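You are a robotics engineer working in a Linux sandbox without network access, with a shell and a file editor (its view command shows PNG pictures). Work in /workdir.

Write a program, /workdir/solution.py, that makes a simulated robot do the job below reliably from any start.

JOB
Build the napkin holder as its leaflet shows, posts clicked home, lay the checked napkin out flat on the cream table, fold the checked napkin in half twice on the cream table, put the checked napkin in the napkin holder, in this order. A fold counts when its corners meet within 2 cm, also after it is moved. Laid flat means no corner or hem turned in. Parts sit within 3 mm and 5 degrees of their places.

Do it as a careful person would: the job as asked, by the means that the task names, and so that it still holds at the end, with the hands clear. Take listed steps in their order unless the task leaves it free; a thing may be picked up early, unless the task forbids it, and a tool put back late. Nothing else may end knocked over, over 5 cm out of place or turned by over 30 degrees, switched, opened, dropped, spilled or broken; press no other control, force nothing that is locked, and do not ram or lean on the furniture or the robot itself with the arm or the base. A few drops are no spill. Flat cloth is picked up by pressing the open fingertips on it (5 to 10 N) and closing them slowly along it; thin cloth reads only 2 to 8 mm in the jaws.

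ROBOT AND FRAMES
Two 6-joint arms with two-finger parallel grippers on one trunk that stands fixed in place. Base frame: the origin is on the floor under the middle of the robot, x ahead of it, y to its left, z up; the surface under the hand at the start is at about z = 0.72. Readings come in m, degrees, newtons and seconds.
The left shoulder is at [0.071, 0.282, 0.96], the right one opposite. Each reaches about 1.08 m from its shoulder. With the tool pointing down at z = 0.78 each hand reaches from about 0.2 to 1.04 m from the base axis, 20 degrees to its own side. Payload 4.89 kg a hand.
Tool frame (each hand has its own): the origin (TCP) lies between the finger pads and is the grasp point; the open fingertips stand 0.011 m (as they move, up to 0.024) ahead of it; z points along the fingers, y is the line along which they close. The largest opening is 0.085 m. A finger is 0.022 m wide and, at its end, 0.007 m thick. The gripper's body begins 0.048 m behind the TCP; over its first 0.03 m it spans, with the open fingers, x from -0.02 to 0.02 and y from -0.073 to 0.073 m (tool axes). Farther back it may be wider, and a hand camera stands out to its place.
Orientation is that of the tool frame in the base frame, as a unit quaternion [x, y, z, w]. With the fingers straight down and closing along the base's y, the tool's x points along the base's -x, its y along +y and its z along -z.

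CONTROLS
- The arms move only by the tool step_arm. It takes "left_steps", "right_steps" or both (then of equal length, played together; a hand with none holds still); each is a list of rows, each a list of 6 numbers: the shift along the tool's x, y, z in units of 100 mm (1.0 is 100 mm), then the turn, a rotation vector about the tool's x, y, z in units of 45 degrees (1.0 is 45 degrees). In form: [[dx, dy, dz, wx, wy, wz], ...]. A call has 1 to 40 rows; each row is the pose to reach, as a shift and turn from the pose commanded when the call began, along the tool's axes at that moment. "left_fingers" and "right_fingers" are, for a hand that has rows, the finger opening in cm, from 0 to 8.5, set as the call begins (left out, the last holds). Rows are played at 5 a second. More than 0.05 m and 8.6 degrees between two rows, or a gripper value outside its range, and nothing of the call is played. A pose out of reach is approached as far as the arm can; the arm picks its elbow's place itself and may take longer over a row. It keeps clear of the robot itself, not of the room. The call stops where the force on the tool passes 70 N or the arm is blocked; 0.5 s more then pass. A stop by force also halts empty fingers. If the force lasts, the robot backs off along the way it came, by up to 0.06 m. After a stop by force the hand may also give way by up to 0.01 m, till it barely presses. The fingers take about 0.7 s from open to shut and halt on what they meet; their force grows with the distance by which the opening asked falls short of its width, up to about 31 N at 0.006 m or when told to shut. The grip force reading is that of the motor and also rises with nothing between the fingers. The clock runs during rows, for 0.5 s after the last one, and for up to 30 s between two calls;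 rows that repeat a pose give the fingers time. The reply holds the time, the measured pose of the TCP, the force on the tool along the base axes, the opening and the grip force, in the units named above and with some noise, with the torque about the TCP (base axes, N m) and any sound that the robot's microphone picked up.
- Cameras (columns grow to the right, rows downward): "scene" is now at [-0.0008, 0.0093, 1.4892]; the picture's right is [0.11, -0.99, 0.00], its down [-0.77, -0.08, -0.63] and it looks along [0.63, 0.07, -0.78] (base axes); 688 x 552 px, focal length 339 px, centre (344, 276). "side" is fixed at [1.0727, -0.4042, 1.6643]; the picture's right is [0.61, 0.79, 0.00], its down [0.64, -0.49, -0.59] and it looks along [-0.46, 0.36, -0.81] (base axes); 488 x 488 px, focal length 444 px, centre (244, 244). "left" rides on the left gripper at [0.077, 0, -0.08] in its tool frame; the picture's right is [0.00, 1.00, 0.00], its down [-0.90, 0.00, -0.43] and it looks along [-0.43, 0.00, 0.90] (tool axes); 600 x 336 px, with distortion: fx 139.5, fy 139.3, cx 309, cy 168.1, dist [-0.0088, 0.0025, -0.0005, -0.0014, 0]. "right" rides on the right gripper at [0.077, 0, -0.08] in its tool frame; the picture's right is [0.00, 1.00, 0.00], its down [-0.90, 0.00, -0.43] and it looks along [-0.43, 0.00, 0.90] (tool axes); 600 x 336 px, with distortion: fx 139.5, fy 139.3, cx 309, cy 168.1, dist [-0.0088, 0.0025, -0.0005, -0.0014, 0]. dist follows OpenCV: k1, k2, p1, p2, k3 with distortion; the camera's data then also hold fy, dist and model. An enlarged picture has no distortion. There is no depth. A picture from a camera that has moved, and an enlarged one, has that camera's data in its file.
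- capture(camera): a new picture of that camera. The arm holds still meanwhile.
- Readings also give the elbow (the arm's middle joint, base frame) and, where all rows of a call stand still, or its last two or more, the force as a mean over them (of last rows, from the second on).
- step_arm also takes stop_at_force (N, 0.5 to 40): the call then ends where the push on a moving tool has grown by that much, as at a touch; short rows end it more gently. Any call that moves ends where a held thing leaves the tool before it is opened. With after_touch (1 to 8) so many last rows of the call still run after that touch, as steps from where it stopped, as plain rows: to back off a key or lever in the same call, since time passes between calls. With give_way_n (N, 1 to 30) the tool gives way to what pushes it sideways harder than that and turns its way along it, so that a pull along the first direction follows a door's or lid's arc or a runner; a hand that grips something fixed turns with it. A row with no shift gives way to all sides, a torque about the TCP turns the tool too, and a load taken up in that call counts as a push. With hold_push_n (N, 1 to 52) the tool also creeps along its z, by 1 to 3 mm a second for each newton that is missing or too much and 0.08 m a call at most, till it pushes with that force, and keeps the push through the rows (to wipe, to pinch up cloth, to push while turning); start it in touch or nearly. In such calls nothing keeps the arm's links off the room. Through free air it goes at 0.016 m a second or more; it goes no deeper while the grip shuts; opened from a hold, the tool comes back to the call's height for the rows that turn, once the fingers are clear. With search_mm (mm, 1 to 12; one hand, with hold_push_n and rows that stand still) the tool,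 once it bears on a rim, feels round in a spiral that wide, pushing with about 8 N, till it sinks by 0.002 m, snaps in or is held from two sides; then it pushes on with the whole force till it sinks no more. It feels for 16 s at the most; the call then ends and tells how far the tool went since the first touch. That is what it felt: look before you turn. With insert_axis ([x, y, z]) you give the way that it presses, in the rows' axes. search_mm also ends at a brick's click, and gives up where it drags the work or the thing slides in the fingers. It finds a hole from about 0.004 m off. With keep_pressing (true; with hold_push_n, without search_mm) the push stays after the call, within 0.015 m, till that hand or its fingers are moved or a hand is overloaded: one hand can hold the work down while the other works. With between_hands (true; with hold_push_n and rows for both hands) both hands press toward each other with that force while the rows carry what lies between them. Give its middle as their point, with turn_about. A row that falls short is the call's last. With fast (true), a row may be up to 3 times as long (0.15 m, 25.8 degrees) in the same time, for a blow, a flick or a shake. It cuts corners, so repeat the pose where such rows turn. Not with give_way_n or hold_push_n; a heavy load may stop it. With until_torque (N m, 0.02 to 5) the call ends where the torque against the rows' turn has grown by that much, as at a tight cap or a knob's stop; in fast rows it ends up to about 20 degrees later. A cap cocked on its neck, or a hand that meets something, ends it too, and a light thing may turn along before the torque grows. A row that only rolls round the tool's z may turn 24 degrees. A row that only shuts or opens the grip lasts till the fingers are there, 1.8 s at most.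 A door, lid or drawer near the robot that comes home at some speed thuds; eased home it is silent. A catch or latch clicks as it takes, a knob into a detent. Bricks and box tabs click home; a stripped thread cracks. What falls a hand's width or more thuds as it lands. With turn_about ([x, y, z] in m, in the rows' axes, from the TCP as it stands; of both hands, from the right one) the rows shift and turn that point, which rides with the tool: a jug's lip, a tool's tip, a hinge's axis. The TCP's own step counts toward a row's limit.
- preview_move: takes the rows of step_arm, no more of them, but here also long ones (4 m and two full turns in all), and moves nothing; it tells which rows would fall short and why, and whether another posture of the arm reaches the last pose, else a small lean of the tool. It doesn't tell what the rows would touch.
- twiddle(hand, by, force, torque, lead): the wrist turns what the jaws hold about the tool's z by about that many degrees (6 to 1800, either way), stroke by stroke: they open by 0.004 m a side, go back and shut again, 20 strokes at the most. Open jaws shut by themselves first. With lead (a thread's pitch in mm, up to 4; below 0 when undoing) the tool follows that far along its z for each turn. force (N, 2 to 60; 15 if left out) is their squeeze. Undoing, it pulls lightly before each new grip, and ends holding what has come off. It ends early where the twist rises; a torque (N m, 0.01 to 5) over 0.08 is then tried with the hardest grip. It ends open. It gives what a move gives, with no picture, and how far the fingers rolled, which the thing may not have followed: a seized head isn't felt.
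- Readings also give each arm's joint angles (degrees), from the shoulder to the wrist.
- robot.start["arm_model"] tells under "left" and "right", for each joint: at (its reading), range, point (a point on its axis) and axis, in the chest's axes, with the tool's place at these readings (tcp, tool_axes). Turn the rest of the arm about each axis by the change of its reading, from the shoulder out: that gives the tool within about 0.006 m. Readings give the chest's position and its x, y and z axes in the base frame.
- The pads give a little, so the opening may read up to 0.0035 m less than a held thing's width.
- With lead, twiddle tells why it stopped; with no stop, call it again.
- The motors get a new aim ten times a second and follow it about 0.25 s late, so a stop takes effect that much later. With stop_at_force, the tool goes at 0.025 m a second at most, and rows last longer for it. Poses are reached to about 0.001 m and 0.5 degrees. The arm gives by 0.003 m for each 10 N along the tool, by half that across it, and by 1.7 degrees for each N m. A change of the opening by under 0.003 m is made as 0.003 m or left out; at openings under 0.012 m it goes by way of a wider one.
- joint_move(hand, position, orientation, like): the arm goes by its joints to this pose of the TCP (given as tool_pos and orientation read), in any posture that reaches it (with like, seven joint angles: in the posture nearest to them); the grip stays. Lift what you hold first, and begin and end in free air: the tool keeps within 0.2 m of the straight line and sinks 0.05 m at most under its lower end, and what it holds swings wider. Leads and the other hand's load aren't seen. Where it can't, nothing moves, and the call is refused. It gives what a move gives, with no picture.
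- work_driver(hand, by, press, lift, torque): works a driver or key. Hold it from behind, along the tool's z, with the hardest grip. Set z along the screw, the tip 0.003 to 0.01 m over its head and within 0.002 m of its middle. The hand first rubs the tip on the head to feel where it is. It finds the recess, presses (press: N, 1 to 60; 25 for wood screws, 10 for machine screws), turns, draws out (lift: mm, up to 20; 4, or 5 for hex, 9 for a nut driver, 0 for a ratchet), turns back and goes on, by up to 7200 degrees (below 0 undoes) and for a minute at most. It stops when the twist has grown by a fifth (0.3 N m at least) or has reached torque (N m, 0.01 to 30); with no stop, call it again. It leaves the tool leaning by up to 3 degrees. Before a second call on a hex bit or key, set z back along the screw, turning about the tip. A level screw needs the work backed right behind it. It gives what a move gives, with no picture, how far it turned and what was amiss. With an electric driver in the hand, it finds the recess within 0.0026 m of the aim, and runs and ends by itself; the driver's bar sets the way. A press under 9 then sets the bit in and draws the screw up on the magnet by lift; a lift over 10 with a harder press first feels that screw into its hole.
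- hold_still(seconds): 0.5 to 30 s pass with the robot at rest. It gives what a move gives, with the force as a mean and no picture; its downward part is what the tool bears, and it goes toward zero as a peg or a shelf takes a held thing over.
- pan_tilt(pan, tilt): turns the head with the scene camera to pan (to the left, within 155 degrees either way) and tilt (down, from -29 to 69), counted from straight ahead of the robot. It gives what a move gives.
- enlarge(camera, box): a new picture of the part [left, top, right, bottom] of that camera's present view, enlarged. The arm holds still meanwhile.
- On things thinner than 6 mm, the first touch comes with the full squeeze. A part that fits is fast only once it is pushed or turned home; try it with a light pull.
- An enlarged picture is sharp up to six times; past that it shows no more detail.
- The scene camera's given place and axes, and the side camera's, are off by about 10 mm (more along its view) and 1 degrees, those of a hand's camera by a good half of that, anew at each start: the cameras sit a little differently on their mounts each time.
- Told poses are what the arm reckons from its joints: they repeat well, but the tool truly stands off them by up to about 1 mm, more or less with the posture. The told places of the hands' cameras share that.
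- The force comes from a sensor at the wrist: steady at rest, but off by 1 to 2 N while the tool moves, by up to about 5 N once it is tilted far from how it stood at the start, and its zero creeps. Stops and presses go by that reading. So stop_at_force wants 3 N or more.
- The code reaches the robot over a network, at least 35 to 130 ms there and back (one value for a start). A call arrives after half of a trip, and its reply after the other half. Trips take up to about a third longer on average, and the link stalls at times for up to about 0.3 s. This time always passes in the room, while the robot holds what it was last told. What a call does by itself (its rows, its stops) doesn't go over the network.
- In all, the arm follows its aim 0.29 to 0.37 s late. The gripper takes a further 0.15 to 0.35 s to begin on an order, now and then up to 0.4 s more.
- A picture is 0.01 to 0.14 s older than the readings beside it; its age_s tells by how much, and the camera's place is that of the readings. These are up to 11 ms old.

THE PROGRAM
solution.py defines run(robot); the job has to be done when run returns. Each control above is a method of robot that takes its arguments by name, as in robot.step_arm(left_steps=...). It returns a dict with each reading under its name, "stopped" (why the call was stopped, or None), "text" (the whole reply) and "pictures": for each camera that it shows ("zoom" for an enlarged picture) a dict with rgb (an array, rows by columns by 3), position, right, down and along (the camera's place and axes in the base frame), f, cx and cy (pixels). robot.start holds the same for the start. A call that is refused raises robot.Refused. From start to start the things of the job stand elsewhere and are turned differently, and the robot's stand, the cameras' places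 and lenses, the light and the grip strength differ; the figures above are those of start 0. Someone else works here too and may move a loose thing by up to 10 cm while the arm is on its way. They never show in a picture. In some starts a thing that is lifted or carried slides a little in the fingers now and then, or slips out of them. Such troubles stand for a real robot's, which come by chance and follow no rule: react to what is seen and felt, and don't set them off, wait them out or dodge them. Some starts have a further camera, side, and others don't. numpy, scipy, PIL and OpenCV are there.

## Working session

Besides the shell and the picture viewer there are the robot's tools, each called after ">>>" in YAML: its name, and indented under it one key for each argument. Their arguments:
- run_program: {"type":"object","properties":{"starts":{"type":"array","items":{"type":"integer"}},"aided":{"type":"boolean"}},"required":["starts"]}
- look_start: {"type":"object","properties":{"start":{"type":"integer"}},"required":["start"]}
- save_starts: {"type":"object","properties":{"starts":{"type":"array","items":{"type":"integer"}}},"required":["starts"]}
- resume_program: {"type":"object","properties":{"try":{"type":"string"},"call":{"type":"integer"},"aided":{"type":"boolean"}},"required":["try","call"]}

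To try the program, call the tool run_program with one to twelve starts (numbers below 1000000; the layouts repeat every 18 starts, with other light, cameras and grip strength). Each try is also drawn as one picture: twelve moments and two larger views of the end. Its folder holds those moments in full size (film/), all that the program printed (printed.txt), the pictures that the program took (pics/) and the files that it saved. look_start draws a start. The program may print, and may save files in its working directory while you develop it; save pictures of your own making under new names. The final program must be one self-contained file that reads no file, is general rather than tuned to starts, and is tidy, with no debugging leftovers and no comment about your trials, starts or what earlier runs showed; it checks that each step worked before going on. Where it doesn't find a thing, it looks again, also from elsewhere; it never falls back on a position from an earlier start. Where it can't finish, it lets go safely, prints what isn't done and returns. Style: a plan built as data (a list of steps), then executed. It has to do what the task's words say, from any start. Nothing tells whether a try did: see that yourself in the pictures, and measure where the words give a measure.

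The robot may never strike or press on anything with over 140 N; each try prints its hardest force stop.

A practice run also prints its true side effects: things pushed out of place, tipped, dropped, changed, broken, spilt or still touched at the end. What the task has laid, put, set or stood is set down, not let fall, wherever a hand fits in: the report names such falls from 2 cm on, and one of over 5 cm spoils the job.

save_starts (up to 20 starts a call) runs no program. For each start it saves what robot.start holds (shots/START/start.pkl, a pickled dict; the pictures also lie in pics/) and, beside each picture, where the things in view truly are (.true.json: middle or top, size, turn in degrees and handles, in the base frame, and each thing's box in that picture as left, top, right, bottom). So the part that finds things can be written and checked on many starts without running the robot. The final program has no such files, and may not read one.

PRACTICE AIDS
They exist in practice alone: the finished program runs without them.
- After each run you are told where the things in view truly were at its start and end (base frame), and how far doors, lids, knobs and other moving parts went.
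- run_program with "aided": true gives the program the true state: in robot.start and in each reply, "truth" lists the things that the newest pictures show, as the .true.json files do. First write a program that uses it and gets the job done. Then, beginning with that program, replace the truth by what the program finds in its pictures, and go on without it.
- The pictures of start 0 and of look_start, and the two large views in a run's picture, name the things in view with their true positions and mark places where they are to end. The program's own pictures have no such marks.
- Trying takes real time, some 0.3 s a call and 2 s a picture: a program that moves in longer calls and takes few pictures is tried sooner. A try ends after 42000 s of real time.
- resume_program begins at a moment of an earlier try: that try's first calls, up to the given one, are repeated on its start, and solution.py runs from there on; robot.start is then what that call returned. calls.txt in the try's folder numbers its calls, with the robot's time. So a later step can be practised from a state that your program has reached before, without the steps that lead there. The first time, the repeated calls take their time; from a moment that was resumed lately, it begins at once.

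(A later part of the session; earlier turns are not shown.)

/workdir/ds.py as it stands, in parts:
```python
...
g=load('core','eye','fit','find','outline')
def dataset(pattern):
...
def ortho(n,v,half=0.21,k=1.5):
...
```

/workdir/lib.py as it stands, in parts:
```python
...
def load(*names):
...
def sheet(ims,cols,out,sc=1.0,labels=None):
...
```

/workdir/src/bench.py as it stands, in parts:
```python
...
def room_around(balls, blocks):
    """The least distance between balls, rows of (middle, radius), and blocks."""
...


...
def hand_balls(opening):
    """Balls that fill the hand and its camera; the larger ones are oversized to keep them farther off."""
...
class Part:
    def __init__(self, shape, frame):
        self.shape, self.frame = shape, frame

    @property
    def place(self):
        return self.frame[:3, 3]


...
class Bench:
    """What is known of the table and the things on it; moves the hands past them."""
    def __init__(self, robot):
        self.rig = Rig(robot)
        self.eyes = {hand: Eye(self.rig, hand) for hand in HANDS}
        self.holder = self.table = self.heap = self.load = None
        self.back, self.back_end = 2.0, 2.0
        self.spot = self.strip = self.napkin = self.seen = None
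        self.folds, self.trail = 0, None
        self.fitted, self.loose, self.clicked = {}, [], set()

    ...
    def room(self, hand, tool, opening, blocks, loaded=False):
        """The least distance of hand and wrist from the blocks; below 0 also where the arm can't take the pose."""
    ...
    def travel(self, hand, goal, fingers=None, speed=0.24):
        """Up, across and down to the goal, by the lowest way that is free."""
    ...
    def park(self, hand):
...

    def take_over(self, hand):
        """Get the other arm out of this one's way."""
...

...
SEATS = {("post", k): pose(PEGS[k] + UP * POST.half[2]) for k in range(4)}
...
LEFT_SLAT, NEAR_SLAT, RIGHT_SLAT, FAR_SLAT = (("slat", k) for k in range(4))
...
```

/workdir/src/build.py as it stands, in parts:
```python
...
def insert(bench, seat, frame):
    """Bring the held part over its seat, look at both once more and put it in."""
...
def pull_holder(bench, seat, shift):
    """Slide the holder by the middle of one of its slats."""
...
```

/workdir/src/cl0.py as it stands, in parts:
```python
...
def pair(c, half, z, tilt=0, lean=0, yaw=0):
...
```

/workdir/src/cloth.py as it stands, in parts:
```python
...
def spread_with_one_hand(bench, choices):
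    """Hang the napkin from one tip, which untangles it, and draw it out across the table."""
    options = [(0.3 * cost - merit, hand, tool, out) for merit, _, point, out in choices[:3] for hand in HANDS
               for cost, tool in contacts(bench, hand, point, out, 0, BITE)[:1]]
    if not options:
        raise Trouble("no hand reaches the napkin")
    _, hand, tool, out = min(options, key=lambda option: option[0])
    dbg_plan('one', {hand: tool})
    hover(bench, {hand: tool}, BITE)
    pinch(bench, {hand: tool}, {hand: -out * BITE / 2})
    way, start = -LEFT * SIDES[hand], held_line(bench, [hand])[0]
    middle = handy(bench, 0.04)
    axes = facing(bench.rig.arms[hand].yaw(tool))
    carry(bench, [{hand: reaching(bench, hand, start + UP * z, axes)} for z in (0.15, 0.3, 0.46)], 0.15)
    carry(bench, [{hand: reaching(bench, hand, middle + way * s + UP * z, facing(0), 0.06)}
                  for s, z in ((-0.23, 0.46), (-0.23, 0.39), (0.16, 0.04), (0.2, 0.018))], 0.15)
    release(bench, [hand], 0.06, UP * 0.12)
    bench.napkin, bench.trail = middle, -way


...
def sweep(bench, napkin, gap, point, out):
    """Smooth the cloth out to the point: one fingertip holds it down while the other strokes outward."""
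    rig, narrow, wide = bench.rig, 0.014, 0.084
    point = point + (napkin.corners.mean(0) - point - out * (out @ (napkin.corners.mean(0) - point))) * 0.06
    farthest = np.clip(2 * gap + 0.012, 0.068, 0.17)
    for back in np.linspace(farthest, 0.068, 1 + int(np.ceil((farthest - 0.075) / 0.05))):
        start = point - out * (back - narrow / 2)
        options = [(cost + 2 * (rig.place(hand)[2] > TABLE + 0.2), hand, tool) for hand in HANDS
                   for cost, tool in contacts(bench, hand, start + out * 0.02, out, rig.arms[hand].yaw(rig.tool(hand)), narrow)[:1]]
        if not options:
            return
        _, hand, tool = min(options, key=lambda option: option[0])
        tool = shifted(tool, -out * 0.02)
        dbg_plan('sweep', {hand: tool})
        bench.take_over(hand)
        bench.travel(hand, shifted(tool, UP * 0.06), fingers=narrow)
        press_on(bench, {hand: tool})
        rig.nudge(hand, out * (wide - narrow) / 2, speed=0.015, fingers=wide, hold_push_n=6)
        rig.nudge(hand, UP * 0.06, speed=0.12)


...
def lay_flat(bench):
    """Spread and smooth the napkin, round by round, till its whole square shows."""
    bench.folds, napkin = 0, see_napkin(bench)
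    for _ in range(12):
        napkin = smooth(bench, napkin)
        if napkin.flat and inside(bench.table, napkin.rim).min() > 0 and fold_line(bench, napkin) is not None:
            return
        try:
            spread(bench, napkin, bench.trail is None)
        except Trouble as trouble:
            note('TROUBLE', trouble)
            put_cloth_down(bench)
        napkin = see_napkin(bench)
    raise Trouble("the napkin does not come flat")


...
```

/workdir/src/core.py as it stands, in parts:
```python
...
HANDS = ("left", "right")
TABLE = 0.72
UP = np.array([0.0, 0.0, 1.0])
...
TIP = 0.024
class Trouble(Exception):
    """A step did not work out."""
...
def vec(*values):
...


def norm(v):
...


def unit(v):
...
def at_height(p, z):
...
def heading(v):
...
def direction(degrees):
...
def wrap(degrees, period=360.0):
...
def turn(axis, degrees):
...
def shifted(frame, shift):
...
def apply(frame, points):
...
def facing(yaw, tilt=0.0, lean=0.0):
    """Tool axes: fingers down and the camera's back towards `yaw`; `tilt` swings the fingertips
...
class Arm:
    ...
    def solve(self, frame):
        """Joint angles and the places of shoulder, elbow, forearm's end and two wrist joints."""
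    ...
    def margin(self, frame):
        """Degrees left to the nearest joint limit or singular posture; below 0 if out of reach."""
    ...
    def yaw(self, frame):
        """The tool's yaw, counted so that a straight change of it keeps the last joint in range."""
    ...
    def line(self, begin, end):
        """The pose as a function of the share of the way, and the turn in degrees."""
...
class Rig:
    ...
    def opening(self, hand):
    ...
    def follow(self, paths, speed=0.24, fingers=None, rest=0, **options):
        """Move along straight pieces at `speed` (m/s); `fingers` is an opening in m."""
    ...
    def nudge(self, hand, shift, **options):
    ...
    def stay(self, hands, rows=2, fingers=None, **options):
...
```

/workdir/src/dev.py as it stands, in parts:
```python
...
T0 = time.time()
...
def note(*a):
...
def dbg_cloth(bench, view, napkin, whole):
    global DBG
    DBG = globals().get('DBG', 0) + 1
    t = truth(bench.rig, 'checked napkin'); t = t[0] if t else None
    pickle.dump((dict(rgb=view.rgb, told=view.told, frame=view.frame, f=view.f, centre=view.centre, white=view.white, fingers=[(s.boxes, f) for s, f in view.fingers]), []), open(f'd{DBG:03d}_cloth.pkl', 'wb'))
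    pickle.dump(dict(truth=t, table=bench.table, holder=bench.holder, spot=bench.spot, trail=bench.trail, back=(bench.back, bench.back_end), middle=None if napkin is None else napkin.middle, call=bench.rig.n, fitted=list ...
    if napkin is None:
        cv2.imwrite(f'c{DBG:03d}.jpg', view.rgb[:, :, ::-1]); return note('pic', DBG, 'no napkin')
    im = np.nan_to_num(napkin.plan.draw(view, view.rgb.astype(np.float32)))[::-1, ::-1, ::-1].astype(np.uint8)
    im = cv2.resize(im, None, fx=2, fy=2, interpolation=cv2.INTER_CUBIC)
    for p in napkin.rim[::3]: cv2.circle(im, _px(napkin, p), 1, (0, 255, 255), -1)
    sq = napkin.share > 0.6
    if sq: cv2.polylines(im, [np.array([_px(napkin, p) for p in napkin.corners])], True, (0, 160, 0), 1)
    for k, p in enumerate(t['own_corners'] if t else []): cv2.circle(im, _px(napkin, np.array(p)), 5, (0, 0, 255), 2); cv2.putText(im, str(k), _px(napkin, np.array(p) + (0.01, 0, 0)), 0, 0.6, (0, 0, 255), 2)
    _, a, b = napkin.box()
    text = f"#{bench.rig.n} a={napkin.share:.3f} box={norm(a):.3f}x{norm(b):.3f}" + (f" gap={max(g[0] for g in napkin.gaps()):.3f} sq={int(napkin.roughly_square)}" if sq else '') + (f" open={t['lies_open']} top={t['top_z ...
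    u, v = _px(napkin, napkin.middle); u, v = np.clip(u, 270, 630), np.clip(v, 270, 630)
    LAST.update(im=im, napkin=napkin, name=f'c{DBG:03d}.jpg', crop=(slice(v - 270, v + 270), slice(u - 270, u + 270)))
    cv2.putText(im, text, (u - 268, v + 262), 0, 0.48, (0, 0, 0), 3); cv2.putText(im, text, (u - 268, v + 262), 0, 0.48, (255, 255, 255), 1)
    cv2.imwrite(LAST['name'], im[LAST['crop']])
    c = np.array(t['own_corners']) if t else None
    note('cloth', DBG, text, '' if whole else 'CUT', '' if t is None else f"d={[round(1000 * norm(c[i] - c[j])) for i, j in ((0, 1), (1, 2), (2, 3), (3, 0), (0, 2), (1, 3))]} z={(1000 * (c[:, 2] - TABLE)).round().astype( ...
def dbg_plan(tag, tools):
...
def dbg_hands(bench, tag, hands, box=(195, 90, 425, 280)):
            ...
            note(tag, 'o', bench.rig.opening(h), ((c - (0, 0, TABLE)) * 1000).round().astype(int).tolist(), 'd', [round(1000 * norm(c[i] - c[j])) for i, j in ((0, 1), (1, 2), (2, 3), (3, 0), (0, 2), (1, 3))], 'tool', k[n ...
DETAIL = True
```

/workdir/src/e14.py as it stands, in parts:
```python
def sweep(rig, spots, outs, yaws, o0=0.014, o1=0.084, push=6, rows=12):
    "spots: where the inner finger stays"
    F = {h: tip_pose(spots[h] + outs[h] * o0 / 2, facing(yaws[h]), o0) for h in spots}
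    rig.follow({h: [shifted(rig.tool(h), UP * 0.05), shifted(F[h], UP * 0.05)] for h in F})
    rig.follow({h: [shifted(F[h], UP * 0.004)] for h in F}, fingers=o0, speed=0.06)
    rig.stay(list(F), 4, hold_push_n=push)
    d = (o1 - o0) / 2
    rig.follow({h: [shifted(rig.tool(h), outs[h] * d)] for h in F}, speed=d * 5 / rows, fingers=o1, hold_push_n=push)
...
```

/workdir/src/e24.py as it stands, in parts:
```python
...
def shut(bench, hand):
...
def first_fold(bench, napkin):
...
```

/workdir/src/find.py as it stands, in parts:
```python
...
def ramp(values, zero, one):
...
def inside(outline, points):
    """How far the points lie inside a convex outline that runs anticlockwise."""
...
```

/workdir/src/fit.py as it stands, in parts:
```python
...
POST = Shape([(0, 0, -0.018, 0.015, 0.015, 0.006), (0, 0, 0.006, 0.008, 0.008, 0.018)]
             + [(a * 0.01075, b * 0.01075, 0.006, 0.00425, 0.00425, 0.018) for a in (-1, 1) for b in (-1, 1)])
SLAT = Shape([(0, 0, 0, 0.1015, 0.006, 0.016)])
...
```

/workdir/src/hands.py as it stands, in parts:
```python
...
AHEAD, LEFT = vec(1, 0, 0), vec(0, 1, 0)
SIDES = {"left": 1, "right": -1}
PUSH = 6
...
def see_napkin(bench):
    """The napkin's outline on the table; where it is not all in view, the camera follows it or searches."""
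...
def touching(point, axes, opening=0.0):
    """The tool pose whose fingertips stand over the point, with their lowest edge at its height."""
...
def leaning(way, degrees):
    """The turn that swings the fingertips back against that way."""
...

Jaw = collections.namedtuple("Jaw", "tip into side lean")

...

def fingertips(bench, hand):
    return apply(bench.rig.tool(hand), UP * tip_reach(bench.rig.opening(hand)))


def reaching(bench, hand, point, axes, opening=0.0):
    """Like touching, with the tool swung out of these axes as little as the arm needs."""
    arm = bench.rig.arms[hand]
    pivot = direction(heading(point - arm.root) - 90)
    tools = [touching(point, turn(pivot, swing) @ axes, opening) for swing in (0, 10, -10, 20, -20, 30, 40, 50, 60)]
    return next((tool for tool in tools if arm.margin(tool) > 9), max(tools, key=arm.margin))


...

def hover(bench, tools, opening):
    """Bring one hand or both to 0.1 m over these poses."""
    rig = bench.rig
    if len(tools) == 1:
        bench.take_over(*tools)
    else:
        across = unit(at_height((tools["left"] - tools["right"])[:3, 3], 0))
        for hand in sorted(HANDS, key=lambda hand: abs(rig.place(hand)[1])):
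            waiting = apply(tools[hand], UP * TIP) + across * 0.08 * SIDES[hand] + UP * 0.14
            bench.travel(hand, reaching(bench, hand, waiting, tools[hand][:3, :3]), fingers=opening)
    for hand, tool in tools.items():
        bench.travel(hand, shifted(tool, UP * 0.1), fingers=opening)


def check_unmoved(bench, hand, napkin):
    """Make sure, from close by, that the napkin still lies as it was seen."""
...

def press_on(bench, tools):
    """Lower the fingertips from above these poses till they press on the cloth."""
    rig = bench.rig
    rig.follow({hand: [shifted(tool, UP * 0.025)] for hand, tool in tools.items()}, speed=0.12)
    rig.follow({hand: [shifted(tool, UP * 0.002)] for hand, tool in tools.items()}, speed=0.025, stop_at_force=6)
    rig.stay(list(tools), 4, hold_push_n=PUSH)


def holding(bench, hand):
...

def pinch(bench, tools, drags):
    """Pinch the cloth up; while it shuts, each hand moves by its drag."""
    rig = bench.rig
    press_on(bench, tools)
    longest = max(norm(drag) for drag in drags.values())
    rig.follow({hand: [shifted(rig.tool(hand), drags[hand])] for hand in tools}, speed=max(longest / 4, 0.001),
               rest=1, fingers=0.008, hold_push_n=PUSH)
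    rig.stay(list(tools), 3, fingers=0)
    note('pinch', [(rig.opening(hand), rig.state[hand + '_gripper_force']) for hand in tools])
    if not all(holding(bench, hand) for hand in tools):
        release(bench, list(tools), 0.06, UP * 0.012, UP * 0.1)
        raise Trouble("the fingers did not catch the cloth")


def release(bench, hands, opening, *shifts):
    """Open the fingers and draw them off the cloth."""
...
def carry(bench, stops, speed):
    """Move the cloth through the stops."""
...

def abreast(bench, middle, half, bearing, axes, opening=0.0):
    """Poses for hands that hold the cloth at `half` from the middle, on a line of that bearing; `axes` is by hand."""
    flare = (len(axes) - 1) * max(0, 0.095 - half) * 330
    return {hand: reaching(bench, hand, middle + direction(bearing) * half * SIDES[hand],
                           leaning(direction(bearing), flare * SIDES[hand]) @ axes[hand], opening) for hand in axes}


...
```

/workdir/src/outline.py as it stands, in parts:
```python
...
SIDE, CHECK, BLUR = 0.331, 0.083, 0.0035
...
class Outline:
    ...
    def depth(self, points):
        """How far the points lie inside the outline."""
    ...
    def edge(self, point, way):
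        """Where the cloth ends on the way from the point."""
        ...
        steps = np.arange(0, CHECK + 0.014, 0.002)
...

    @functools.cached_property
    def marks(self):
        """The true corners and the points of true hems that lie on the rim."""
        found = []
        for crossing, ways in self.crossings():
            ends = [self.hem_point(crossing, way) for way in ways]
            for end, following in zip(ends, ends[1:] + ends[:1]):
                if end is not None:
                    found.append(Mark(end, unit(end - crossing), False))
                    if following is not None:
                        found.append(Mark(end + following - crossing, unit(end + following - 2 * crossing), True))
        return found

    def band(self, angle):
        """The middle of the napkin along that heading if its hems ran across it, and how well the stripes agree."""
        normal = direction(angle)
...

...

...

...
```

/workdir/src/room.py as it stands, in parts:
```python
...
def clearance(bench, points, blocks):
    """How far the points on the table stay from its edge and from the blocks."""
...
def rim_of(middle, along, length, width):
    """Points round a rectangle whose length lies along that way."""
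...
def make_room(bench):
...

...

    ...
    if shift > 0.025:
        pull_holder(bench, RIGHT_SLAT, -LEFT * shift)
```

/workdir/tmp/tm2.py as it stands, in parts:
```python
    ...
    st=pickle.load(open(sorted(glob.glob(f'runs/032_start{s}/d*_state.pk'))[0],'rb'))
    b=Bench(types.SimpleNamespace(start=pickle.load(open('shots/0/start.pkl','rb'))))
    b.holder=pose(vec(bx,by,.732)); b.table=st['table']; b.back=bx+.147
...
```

View /workdir/tmp/out.png

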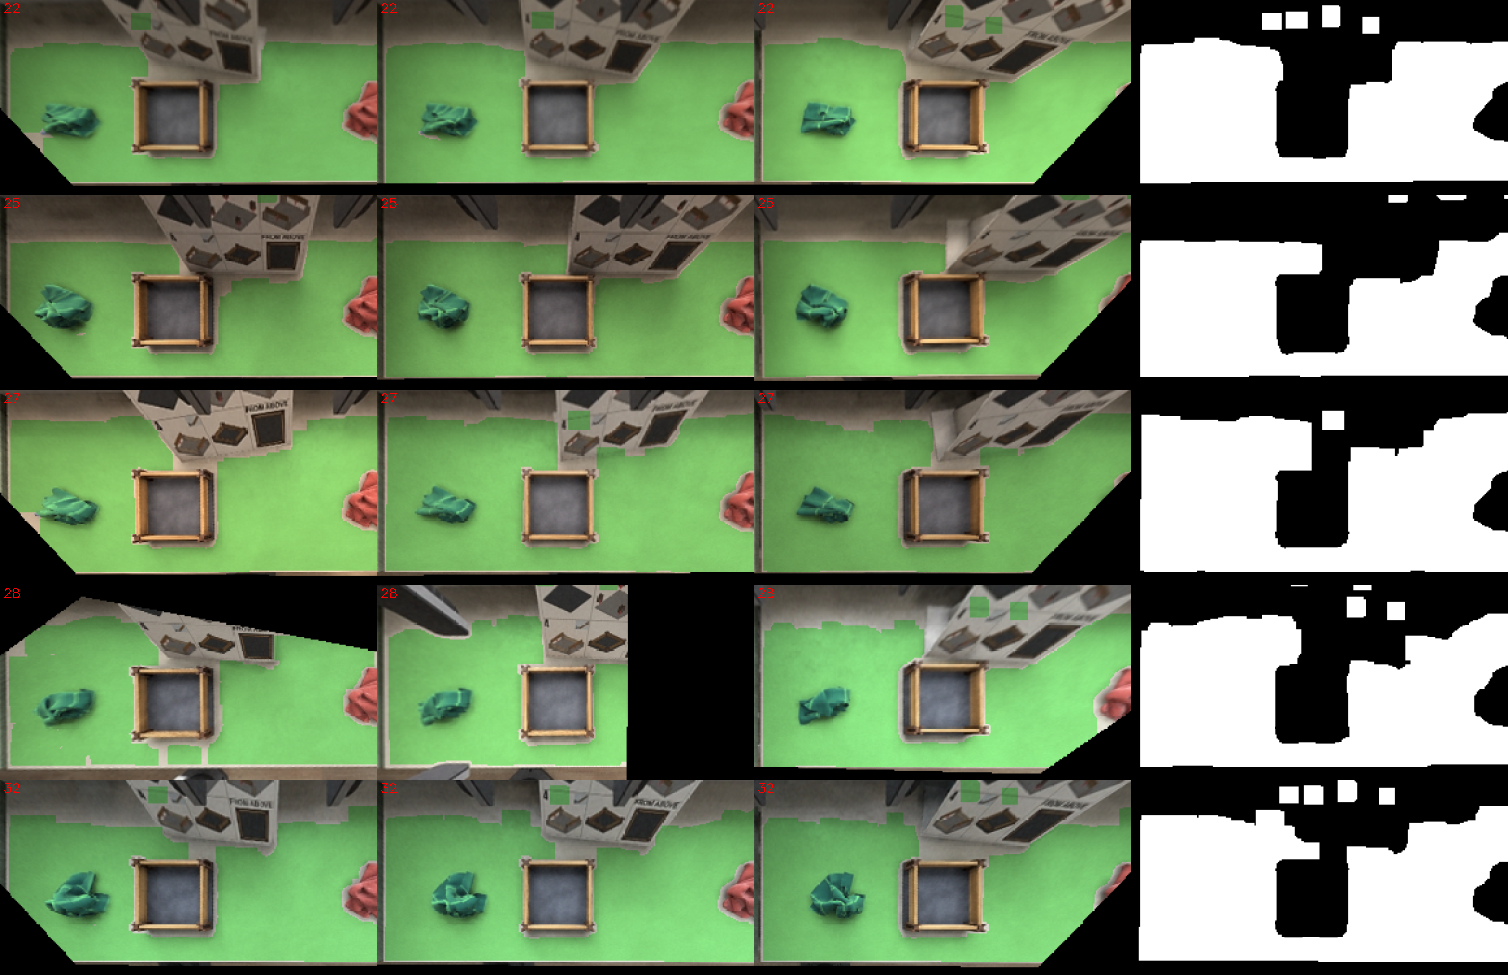

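```bash
cd /workdir && cp src/cloth.py tmp/cloth_old.py && cp src/hands.py tmp/hands_old.py && python3 - <<'E'
import re
p='src/outline.py'; s=open(p).read()
s=s.replace('''    def band(self, angle):''','''    @functools.cached_property
    def hems(self):
        """The stretches of the rim that are true hems, each as its points in turn."""
        ways, found = np.roll(self.rim, -7, 0) - np.roll(self.rim, 7, 0), []
        for mark in self.marks:
            k = np.linalg.norm(self.rim - mark.place, axis=1).argmin()
            if not mark.corner and not any(k in stretch for stretch in found):
                straight = np.roll(np.abs(ways @ mark.out) < 0.57 * np.linalg.norm(ways, axis=1), -k)
                found.append((k + np.arange(-straight[::-1].argmin(), straight.argmin())) % len(self.rim))
        return [self.rim[stretch] for stretch in found]

    def band(self, angle):''')
open(p,'w').write(s)

p='src/room.py'; s=open(p).read()
s=s.replace('''        pull_holder(bench, RIGHT_SLAT, -LEFT * shift)''','''        pull_holder(bench, RIGHT_SLAT, -LEFT * shift - AHEAD * min(0.03, shift / 4))''')
open(p,'w').write(s)

p='src/hands.py'; s=open(p).read()
a=s.index('Jaw = collections'); b=s.index('def fingertips')
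s=s[:a]+s[b:]
a=s.index('def reaching'); 
s=s[:a]+'''def reaching(bench, hand, point, axes, opening=0.0, most=60):
    """Like touching, with the tool swung out of these axes as little as the arm needs, by `most` degrees at most."""
    arm, tools = bench.rig.arms[hand], []
    pivot = direction(heading(point - arm.root) - 90)
    for swing in (swing for swing in (0, 10, -10, 20, -20, 30, 40, 50, 60) if swing <= most):
        tools.append(touching(point, turn(pivot, swing) @ axes, opening))
        if arm.margin(tools[-1]) > 10:
            return tools[-1]
    return max(tools, key=arm.margin)


def contacts(bench, hand, point, across, opening):
    """The poses, cheapest first with their cost, that put both fingertips on the table about the point, to close
    along `across`."""
    found, arm, blocks = [], bench.rig.arms[hand], bench.blocks()[1:]
    for side, tilt in itertools.product((90, -90), (0, 8, -8, 15, -15, 28, -28, 40, -40)):
        axes = facing(heading(across) + side, tilt)
        tool = touching(at_height(point - axes[:, 0] * 0.011 * np.sign(tilt), TABLE), axes, opening)
        if all(bench.room(hand, shifted(tool, shift), 0.06, blocks) > 0 for shift in (across * 0.03, -across * 0.03, UP * 0.1)):
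            found.append((abs(tilt) / 20 + (arm.yaw(tool) / 250) ** 2 + max(0, 12 - arm.margin(tool)) / 8, tool))
    return sorted(found, key=lambda contact: contact[0])


def apart(bench, tools):
    """The least distance between the two hands and arms in these poses."""
    balls, own = [], hand_balls(0.06)
    for hand, tool in tools.items():
        joints = bench.rig.arms[hand].solve(tool)[1]
        links = np.linspace(joints[:-1], joints[1:], 5).reshape(-1, 3)
        balls.append(np.r_[np.c_[apply(tool, own[:, :3]), own[:, 3]], np.c_[links, np.full(len(links), 0.062)]])
    first, second = balls[0][:, None], balls[1]
    return (np.linalg.norm((first - second)[..., :3], axis=2) - (first + second)[..., 3]).min()


def passes(bench, start, stops, blocks):
    """Can the hands go on from the start through the stops, each a pose by hand, without winding a wrist round?"""
    arms = bench.rig.arms
    for stop in stops:
        for hand, tool in stop.items():
            if arms[hand].margin(tool) < 6 or abs(arms[hand].yaw(tool) - arms[hand].yaw(start[hand])) > 100:
                return False
            if bench.room(hand, tool, 0.02, blocks[1:] if apply(tool, UP * TIP)[2] < TABLE + 0.02 else blocks) < 0.001:
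                return False
        if len(stop) == 2 and apart(bench, stop) < 0.004:
            return False
        start = stop
    return True


def both_contacts(bench, options, drags, count=4):
    """The cheapest pairs of the two hands' contacts, as (cost, tools), in which they stay apart while they shut."""
    found = {}
    for left, right in sorted(itertools.product(*(contact[:8] for contact in options)), key=lambda pair: pair[0][0] + pair[1][0]):
        tools = dict(zip(HANDS, (left[1], right[1])))
        sides = tuple(tool[:3, 1] @ contact[0][1][:3, 1] > 0 for tool, contact in zip(tools.values(), options))
        if sides not in found and all(apart(bench, {hand: shifted(tools[hand], drag * share) for hand, drag in zip(HANDS, drags)}) > 0.012
                                      for share in (1, 0)):
            found[sides] = left[0] + right[0], tools
    return list(found.values())[:count]


def held_line(tools):
    """The middle, on the table, between the shut fingertips, and the way from there to those of the first hand."""
    tips = [at_height(apply(tool, UP * TIP), TABLE) for tool in tools.values()]
    return (tips[0] + tips[-1]) / 2, (tips[0] - tips[-1]) / 2


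def swung(bench, tools, place, spin, way, lean, spread=0.0):
    """The hands moved as one to that place: turned about the vertical by `spin`, leaned, and each by `spread` farther
    from the other."""
    half = held_line(tools)[1]
    half = turn(UP, spin) @ (half + unit(half) * spread)
    return {hand: reaching(bench, hand, place + half * SIDES[hand], leaning(way, lean) @ turn(UP, spin) @ tool[:3, :3], most=20)
            for hand, tool in tools.items()}


'''+s[s.index('def hover'):]
a=s.index('def abreast')
s=s[:a]+'''def present(bench, hands):
    return {hand: bench.rig.tool(hand) for hand in hands}


def draw_taut(bench, most):
    """Move the hands apart, each by `most` at most, till the cloth pulls; tells how far each is to stay out."""
    before = held_line(present(bench, HANDS))[1]
    bench.rig.follow({hand: [shifted(bench.rig.tool(hand), unit(before) * side * most)] for hand, side in SIDES.items()},
                     speed=0.025, stop_at_force=3)
    after = held_line(present(bench, HANDS))[1]
    note('span', round(2 * norm(before), 3), round(2 * norm(after), 3))
    return max(0.0, norm(after) - norm(before) - 0.003)


def free_hands(bench):
    """Lay whatever cloth the hands still hold on the free spot, let go and draw the hands back."""
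    rig = bench.rig
    hands = [hand for hand in HANDS if holding(bench, hand)]
    if hands and max(fingertips(bench, hand)[2] for hand in hands) < TABLE + 0.07:
        rig.stay(hands, 4, fingers=0.025)
        hands = []
    if hands:
        tools = present(bench, hands)
        middle, half = held_line(tools)
        height = max(fingertips(bench, hand)[2] for hand in hands) - TABLE + 0.05
        for place in (middle + UP * height, bench.spot + UP * height, bench.spot + UP * 0.03):
            rig.follow({hand: [reaching(bench, hand, place + half * SIDES[hand], facing(rig.arms[hand].yaw(tool)))]
                        for hand, tool in tools.items()}, speed=0.15)
        release(bench, hands, 0.06, UP * 0.12)
        bench.napkin, bench.trail = bench.spot, None
    for hand in sorted(HANDS, key=lambda hand: rig.place(hand)[0]):
        if rig.place(hand)[2] < TABLE + 0.15:
            rig.nudge(hand, UP * 0.04 - rig.tool(hand)[:3, 2] * 0.04, speed=0.1)
        bench.park(hand)
'''
s=s.replace('''def press_on(bench, tools):''','''def press_on(bench, tools, push):''').replace("4, hold_push_n=PUSH)","4, hold_push_n=push)")
s=s.replace('''def pinch(bench, tools, drags):''','''def pinch(bench, tools, drags, push=PUSH):''').replace("    press_on(bench, tools)\n","    press_on(bench, tools, push)\n")
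s=s.replace("rest=1, fingers=0.008, hold_push_n=PUSH)","rest=1 if longest else 4, fingers=0.008, hold_push_n=push)")
open(p,'w').write(s)
E
cat > src/flat.py <<'E'


# ---------------------------------------------------------------- laying the napkin out flat

BITE = 0.055
Hold = collections.namedtuple("Hold", "point across out merit drag")
Grasp = collections.namedtuple("Grasp", "merit holds on_hem")
Round = collections.namedtuple("Round", "cost grasp tools drags spin way tilt centre run")


def holds_on(bench, napkin):
    """Where to pinch the napkin: at both ends of each hem that shows, gathering along it, or else at a tip."""
    found, corners = [], [mark.place for mark in napkin.marks if mark.corner and napkin.depth(mark.place)[0] > -0.012]
    for hem in napkin.hems + [hem[::-1] for hem in napkin.hems]:
        at_corner = any(norm(corner - hem[0]) < 0.022 for corner in corners)
        k = 19 if at_corner else 28
        if len(hem) > k + 14:
            across = unit(hem[k - 13] - hem[k + 13])
            out = min((np.cross(across, UP), np.cross(UP, across)), key=lambda way: napkin.depth(hem[k] + way * 0.01)[0])
            point = hem[k] - out * (0.014 + BLUR)
            point = napkin.edge(point, across) - across * (0.015 + BITE / 2) if at_corner else point
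            found.append(Hold(point, across, out, 1.0 if at_corner else 0.6, -across * BITE / 2))
    for tip, out, sharpness in napkin.tips():
        if all(norm(tip - corner) > 0.03 for corner in corners):
            trailing = 0 if bench.trail is None else ramp((tip - napkin.middle) @ bench.trail, 0, 0.15)
            found.append(Hold(tip - out * 0.04, np.cross(UP, out), out, 0.1 + 0.2 * sharpness + 0.25 * trailing, np.zeros(3)))
    return [hold for hold in found if inside(bench.table, hold.point + np.outer((-0.035, 0.035), hold.across)).min() > 0.014
            and all(norm(hold.point - spoilt) > 0.02 for spoilt in bench.spoilt)]


def grasps_on(bench, napkin, stale):
    """The ways to take the napkin with one hand or two, best first. The ends of one hem are the best of all, as the
    napkin hangs open from them; when the last rounds have gained nothing, one hand is to shake it loose."""
    holds = holds_on(bench, napkin)
    found = [Grasp(hold.merit + 0.75 - napkin.share + 2 * stale, {hand: hold}, False) for hold in holds for hand in HANDS]
    for left, right in itertools.permutations(holds, 2):
        chord = left.point - right.point
        on_hem = left.drag @ chord < -0.02 * norm(chord) and right.drag @ chord > 0.02 * norm(chord) and left.out @ right.out > 0.4
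        if norm(chord) > 0.13 and chord[1] > -0.35 * norm(chord):
            merit = left.merit + right.merit + 1.5 * min(norm(chord), 0.3) + (0.6 if on_hem else -napkin.share)
            found.append(Grasp(merit, {"left": left, "right": right}, on_hem))
    return sorted(found, key=lambda grasp: -grasp.merit)


def course(bench, plan, tools, spread=0.0):
    """The stops that hang the napkin up and those that draw it onto the table; the hands tilt with the cloth."""
    size = 1.0 if len(tools) == 2 else 1.25
    start, hang = held_line(tools)[0], plan.centre - plan.way * plan.run * size
    lifting = (swung(bench, tools, start + along * (hang - start) + UP * z * size, plan.spin * turned,
                     turn(UP, plan.spin * (turned - 1)) @ plan.way, -plan.tilt * tilted)
               for along, z, turned, tilted in ((0.03, 0.07, 0, 0.25), (0.15, 0.2, 0.15, 0.55), (0.4, 0.33, 0.45, 0.8),
                                                (0.7, 0.39, 0.75, 1), (1, 0.39, 1, 1)))
    laying = (swung(bench, tools, hang + plan.way * along * (plan.run + 0.15) * size + UP * z * size, plan.spin, plan.way,
                    -plan.tilt * tilted, spread)
              for along, z, tilted in ((0, 0.335, 1), (0.22, 0.28, 1), (0.5, 0.19, 0.85), (0.75, 0.11, 0.6), (0.94, 0.04, 0.2), (1, 0.01, 0)))
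    return lifting, laying


def landings(bench, size):
    """Where and which way a napkin of that size could be drawn onto the table, as (cost, way, centre, run)."""
    blocks = bench.blocks()[1:]
    for angle, x, y, run in itertools.product(range(0, 360, 30), (0, -0.04, 0.04), (0, 0.07, 0.14), (0.24, 0.17)):
        way, centre = direction(angle), bench.spot + vec(x, y, 0)
        length, width = (SIDE, SIDE) if size == 1 else (SIDE * size, SIDE / 2)
        foot = rim_of(centre - way * run * size, way, 0, width)
        if (clearance(bench, rim_of(centre, way, length, width), blocks) > 0.005
                and room_around(np.c_[foot + UP * 0.01, np.full(len(foot), 0.015)], blocks) > 0):
            yield 1.2 * norm(centre - bench.spot) + 0.15 * (run < 0.2) + abs(wrap(angle, 90)) / 300, way, centre, run


def rounds_for(bench, grasp, reach, places, turn_over):
    """All the rounds that begin with that grasp, feasible or not."""
    holds = list(grasp.holds.values())
    last = grasp.on_hem and min(hold.merit for hold in holds) == 1
    if len(holds) == 1:
        starts = [(cost, {hand: tool}, 1) for hand in grasp.holds for cost, tool in reach(hand, holds[0])[:4]]
        fronts = [(0, holds[0].out)]
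    else:
        starts = next(filter(None, ([(cost + 2 * (1 - share), tools, share) for cost, tools in both_contacts(
            bench, [reach(*pair) for pair in grasp.holds.items()], [hold.drag * share for hold in holds])] for share in (1, 0.3))), [])
        front = unit(np.cross(holds[0].point - holds[1].point, UP))
        front *= np.sign(front @ (holds[0].out + holds[1].out)) or 1
        fronts = [(0, front), (-0.7 if turn_over and last else 0.7 * grasp.on_hem, -front)]
    for (cost, tools, share), (more, front), (effort, way, centre, run) in itertools.product(starts, fronts, places[len(holds)]):
        spin = wrap(heading(way) - heading(front))
        # What trails is taken next, and is laid out best if it does not face the robot.
        effort += 0 if last else 0.3 * max(0, way[0]) if len(holds) == 2 else 0.3 * abs(way[0])
        for tilt in (70, 45, 20, 0, -20) if more == 0 else (0, 20):
            bend = (70 - tilt) / 70 * (0.45 if last else 0.2) * (more == 0)
            if abs(spin) < (115 if len(holds) == 2 else 180):
                yield Round(0.1 * cost + more + effort + bend + abs(spin) / 700 - grasp.merit, grasp, tools,
                            {hand: hold.drag * share for hand, hold in grasp.holds.items()}, spin, way, tilt, centre, run)


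def best_round(bench, napkin, stale, turn_over):
    """The cheapest round that the arms can do."""
    blocks, known, best = bench.blocks(), {}, None
    places = {1: list(landings(bench, 1.25)), 2: list(landings(bench, 1))}

    def reach(hand, hold):
        if (hand, id(hold)) not in known:
            known[hand, id(hold)] = contacts(bench, hand, hold.point, hold.across, BITE)
        return known[hand, id(hold)]

    for grasp in grasps_on(bench, napkin, stale):
        limit = np.inf if best is None else best.cost
        if -grasp.merit - 0.7 * turn_over > limit:
            break
        plans = (plan for plan in rounds_for(bench, grasp, reach, places, turn_over) if plan.cost < limit)
        for plan in sorted(plans, key=lambda plan: plan.cost):
            tools = {hand: shifted(tool, plan.drags[hand]) for hand, tool in plan.tools.items()}
            if passes(bench, tools, itertools.chain(*course(bench, plan, tools, 0.015)), blocks):
                best = plan
                break
    if best is None:
        raise Trouble("no hand reaches the napkin")
    return best


def iron_out(bench, hands):
    """Open the pinches on the table, so that the outer fingers smooth the gathered cloth outward."""
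    rig, tools, wide = bench.rig, present(bench, hands), 0.075
    out = unit(held_line(tools)[1])
    rig.stay(hands, 5, hold_push_n=PUSH)
    shifts = {hand: at_height(tool[:3, 1], 0) * (tool[:3, 1] @ out) * SIDES[hand] * (wide / 2 + 0.003) for hand, tool in tools.items()}
    rig.follow({hand: [shifted(rig.tool(hand), shift)] for hand, shift in shifts.items()},
               speed=max(0.005, max(map(norm, shifts.values())) / 2), rest=2, fingers=wide, hold_push_n=PUSH)
    rig.follow({hand: [shifted(rig.tool(hand), UP * z) for z in (0.015, 0.12)] for hand in hands}, speed=0.12)


def spread_out(bench, napkin, plan):
    """One round: pinch the napkin up, let it hang, taut if from two hands, and draw it onto the table."""
    hands = list(plan.tools)
    dbg_plan('round', plan.tools)
    note('plan', round(plan.cost, 2), [round(h.merit, 2) for h in plan.grasp.holds.values()], 'hem' * plan.grasp.on_hem, 'spin', round(plan.spin), 'way', round(heading(plan.way)), 'tilt', plan.tilt, 'run', plan.run, plan.centre[:2])
    hover(bench, plan.tools, BITE)
    check_unmoved(bench, hands[0], napkin)
    picky = len(bench.spoilt) < 2
    try:
        pinch(bench, plan.tools, plan.drags)
        if picky and any(plan.grasp.holds[hand].merit > 0.55 and bench.rig.opening(hand) > 0.0027 for hand in hands):
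            raise Trouble("the fingers caught more than one layer")
    except Trouble:
        bench.spoilt += [hold.point for hand, hold in plan.grasp.holds.items() if not 0.0007 < bench.rig.opening(hand) <= 0.0027]
        iron_out(bench, hands)
        raise
    bench.spoilt, tools = [], present(bench, hands)
    carry(bench, list(course(bench, plan, tools)[0]), 0.18)
    spread = 0.0
    if len(hands) == 2:
        most = next((most for most in (0.1, 0.07, 0.04) if norm(held_line(tools)[1]) + most < 0.21
                     and passes(bench, present(bench, hands), course(bench, plan, tools, most)[1], bench.blocks())), 0.015)
        spread = draw_taut(bench, most)
    bench.napkin, bench.trail = plan.centre, -plan.way
    carry(bench, list(course(bench, plan, tools, spread)[1]), 0.15)
    dbg_hands(bench, 'laid', hands)
    iron_out(bench, hands)


def sweep(bench, gap, point, out):
    """Smooth the cloth out to the point: one fingertip holds it down while the other strokes outward."""
    rig, narrow, wide = bench.rig, 0.014, 0.084
    for back in np.linspace(np.clip(2 * gap + 0.012, 0.068, 0.13), 0.068, 1 + (gap > 0.035)):
        start = point - out * (back - narrow / 2)
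        options = [(cost + 2 * (rig.place(hand)[2] > TABLE + 0.2), hand, tool) for hand in HANDS
                   for cost, tool in contacts(bench, hand, start + out * 0.02, out, narrow)[:1]]
        if not options or inside(bench.table, start) < 0.025:
            return
        _, hand, tool = min(options, key=lambda option: option[0])
        tool = shifted(tool, -out * 0.02)
        dbg_plan('sweep', {hand: tool})
        bench.take_over(hand)
        bench.travel(hand, shifted(tool, UP * 0.06), fingers=narrow)
        press_on(bench, {hand: tool}, PUSH)
        rig.nudge(hand, out * (wide - narrow) / 2, speed=0.015, fingers=wide, hold_push_n=PUSH)
        rig.nudge(hand, UP * 0.06, speed=0.12)


def smooth(bench, napkin):
    """Sweep out small parts that are turned in, for as long as that helps."""
    for _ in range(3):
        gaps, chosen = sorted(napkin.gaps(), key=lambda gap: -gap[0]), []
        for gap in gaps:
            if gap[0] > 0.008 and all(norm(gap[1] - other[1]) > 0.1 for other in chosen):
                chosen.append(gap)
        if napkin.share < 0.88 or not 0 < len(chosen) < 5 or gaps[0][0] > 0.06:
            break
        for gap in sorted(chosen, key=lambda gap: gap[1][1] < napkin.middle[1]):
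            sweep(bench, *gap)
        before, napkin = sum(max(0, gap[0]) for gap in gaps), see_napkin(bench)
        if sum(max(0, gap[0]) for gap in napkin.gaps()) > 0.7 * before:
            break
    return napkin


def lay_flat(bench):
    """Spread and smooth the napkin, round by round, till its whole square shows within reach."""
    bench.folds, bench.spoilt, shares, tries = 0, [], [], 0
    napkin = see_napkin(bench)
    for _ in range(16):
        dbg_cap()
        if napkin.flat and inside(bench.table, napkin.rim).min() > 0 and first_fold(bench, napkin) is not None:
            bench.seen = napkin
            return
        stale = len(shares) > 3 and max(shares[-3:]) < min(0.7, shares[-4] + 0.05)
        try:
            plan = best_round(bench, napkin, stale, tries % 3 == 2)
            spread_out(bench, napkin, plan)
        except Trouble as trouble:
            note('TROUBLE', trouble)
            free_hands(bench)
            napkin = see_napkin(bench)
            continue
        napkin = smooth(bench, see_napkin(bench))
        shares = [napkin.share] if stale else shares + [napkin.share]
        tries += napkin.share > 0.88
    raise Trouble("the napkin does not come flat")
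E
python3 - <<'E'
p='/workdir/src/hands.py'; s=open(p).read()
s=s.replace('''        release(bench, list(tools), 0.06, UP * 0.012, UP * 0.1)
''','')
open(p,'w').write(s)
p='/workdir/src/bench.py'; s=open(p).read()
s=s.replace("self.spot = self.strip = self.napkin = self.seen = None\n        self.folds, self.trail = 0, None","self.spot = self.napkin = self.seen = self.trail = None\n        self.folds, self.spoilt = 0, []")
open(p,'w').write(s)
p='/workdir/src/dev.py'; s=open(p).read()
s=s.replace("DETAIL = True","DETAIL = True\nCAP = 5400\ndef dbg_cap():\n    if time.time() - T0 > CAP: raise TimeUp()\nclass TimeUp(Exception): pass\n")
s=s.replace(" sq={int(napkin.roughly_square)}","")
open(p,'w').write(s)
p='/workdir/src/outline.py'; s=open(p).read()
a=s.index("    @property\n    def roughly_square"); b=s.index("    @property\n    def flat")
s=s[:a]+s[b:]
open(p,'w').write(s)
E
cat > tmp/tr.py <<'E'
"planner on recorded states"
import sys; sys.path.insert(0,'/workdir')
import ds,types,time,pickle,cv2
from ds import *
G=load('core','eye','fit','find','outline','bench','build','hands','room','flat'); ds.g.update(G); globals().update(G)
D=dataset(sys.argv[1]); a,b_,st=map(int,sys.argv[2:5]); ims=[];L=[]
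for name,n,v,c,s in D[a:b_:st]:
    b=Bench(types.SimpleNamespace(start=pickle.load(open('shots/0/start.pkl','rb'))))
    b.table,b.holder,b.spot,b.trail=s['table'],s['holder'],s['spot'],s['trail']; b.back,b.back_end=s['back']; b.fitted={k:(POST if k[0]=='post' else SLAT) for k in SEATS}
    im,px=ortho(n,v,k=1.3); t=time.time()
    for p in c: cv2.circle(im,px(p),3,(255,0,0),-1)
    for h in n.hems:
        for p in h[::3]: cv2.circle(im,px(p),1,(255,255,0),-1)
    for h in holds_on(b,n): cv2.line(im,px(h.point-h.across*.027),px(h.point+h.across*.027),(0,0,0) if h.merit<.55 else (255,128,0) if h.merit<1 else (0,255,255),1)
    try:
        p=best_round(b,n,False,False)
        for hand,h in p.grasp.holds.items(): cv2.line(im,px(h.point-h.across*.027),px(h.point+h.across*.027),(255,0,255) if hand=='left' else (0,255,0),3)
        txt=f"{p.cost:.1f} sp{p.spin:.0f} w{heading(p.way):.0f} t{p.tilt} r{p.run}"
    except Trouble: txt='none'
    cv2.putText(im,txt+f' {time.time()-t:.0f}s',(3,im.shape[0]-5),0,0.42,(0,0,0),1)
    ims.append(im);L.append(name[8:])
sheet(ims,7,'out',1,L)
E
time python3 tmp/tr.py "runs/032_start*/d*_cloth.pkl" 0 140 4
```

```text
Traceback (most recent call last):
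  File "/workdir/tmp/tr.py", line 14, in <module>
    for h in holds_on(b,n): cv2.line(im,px(h.point-h.across*.027),px(h.point+h.across*.027),(0,0,0) if h.merit<.55 else (255,128,0) if h.merit<1 else (0,255,255),1)
             ~~~~~~~~^^^^^
  File "flat.py", line 15, in holds_on
  File "flat.py", line 15, in <genexpr>
IndexError: index 0 is out of bounds for axis 0 with size 0

real	0m26.631s
user	0m25.810s
sys	0m1.052s
```

```bash
cd /workdir && sed -i 's/        return \[self.rim\[stretch\] for stretch in found\]/        return [self.rim[stretch] for stretch in found if len(stretch) > 30]/' src/outline.py && time python3 tmp/tr.py "runs/032_start*/d*_cloth.pkl" 0 140 4
```

```text
real	1m3.084s
user	1m2.410s
sys	0m1.044s
```

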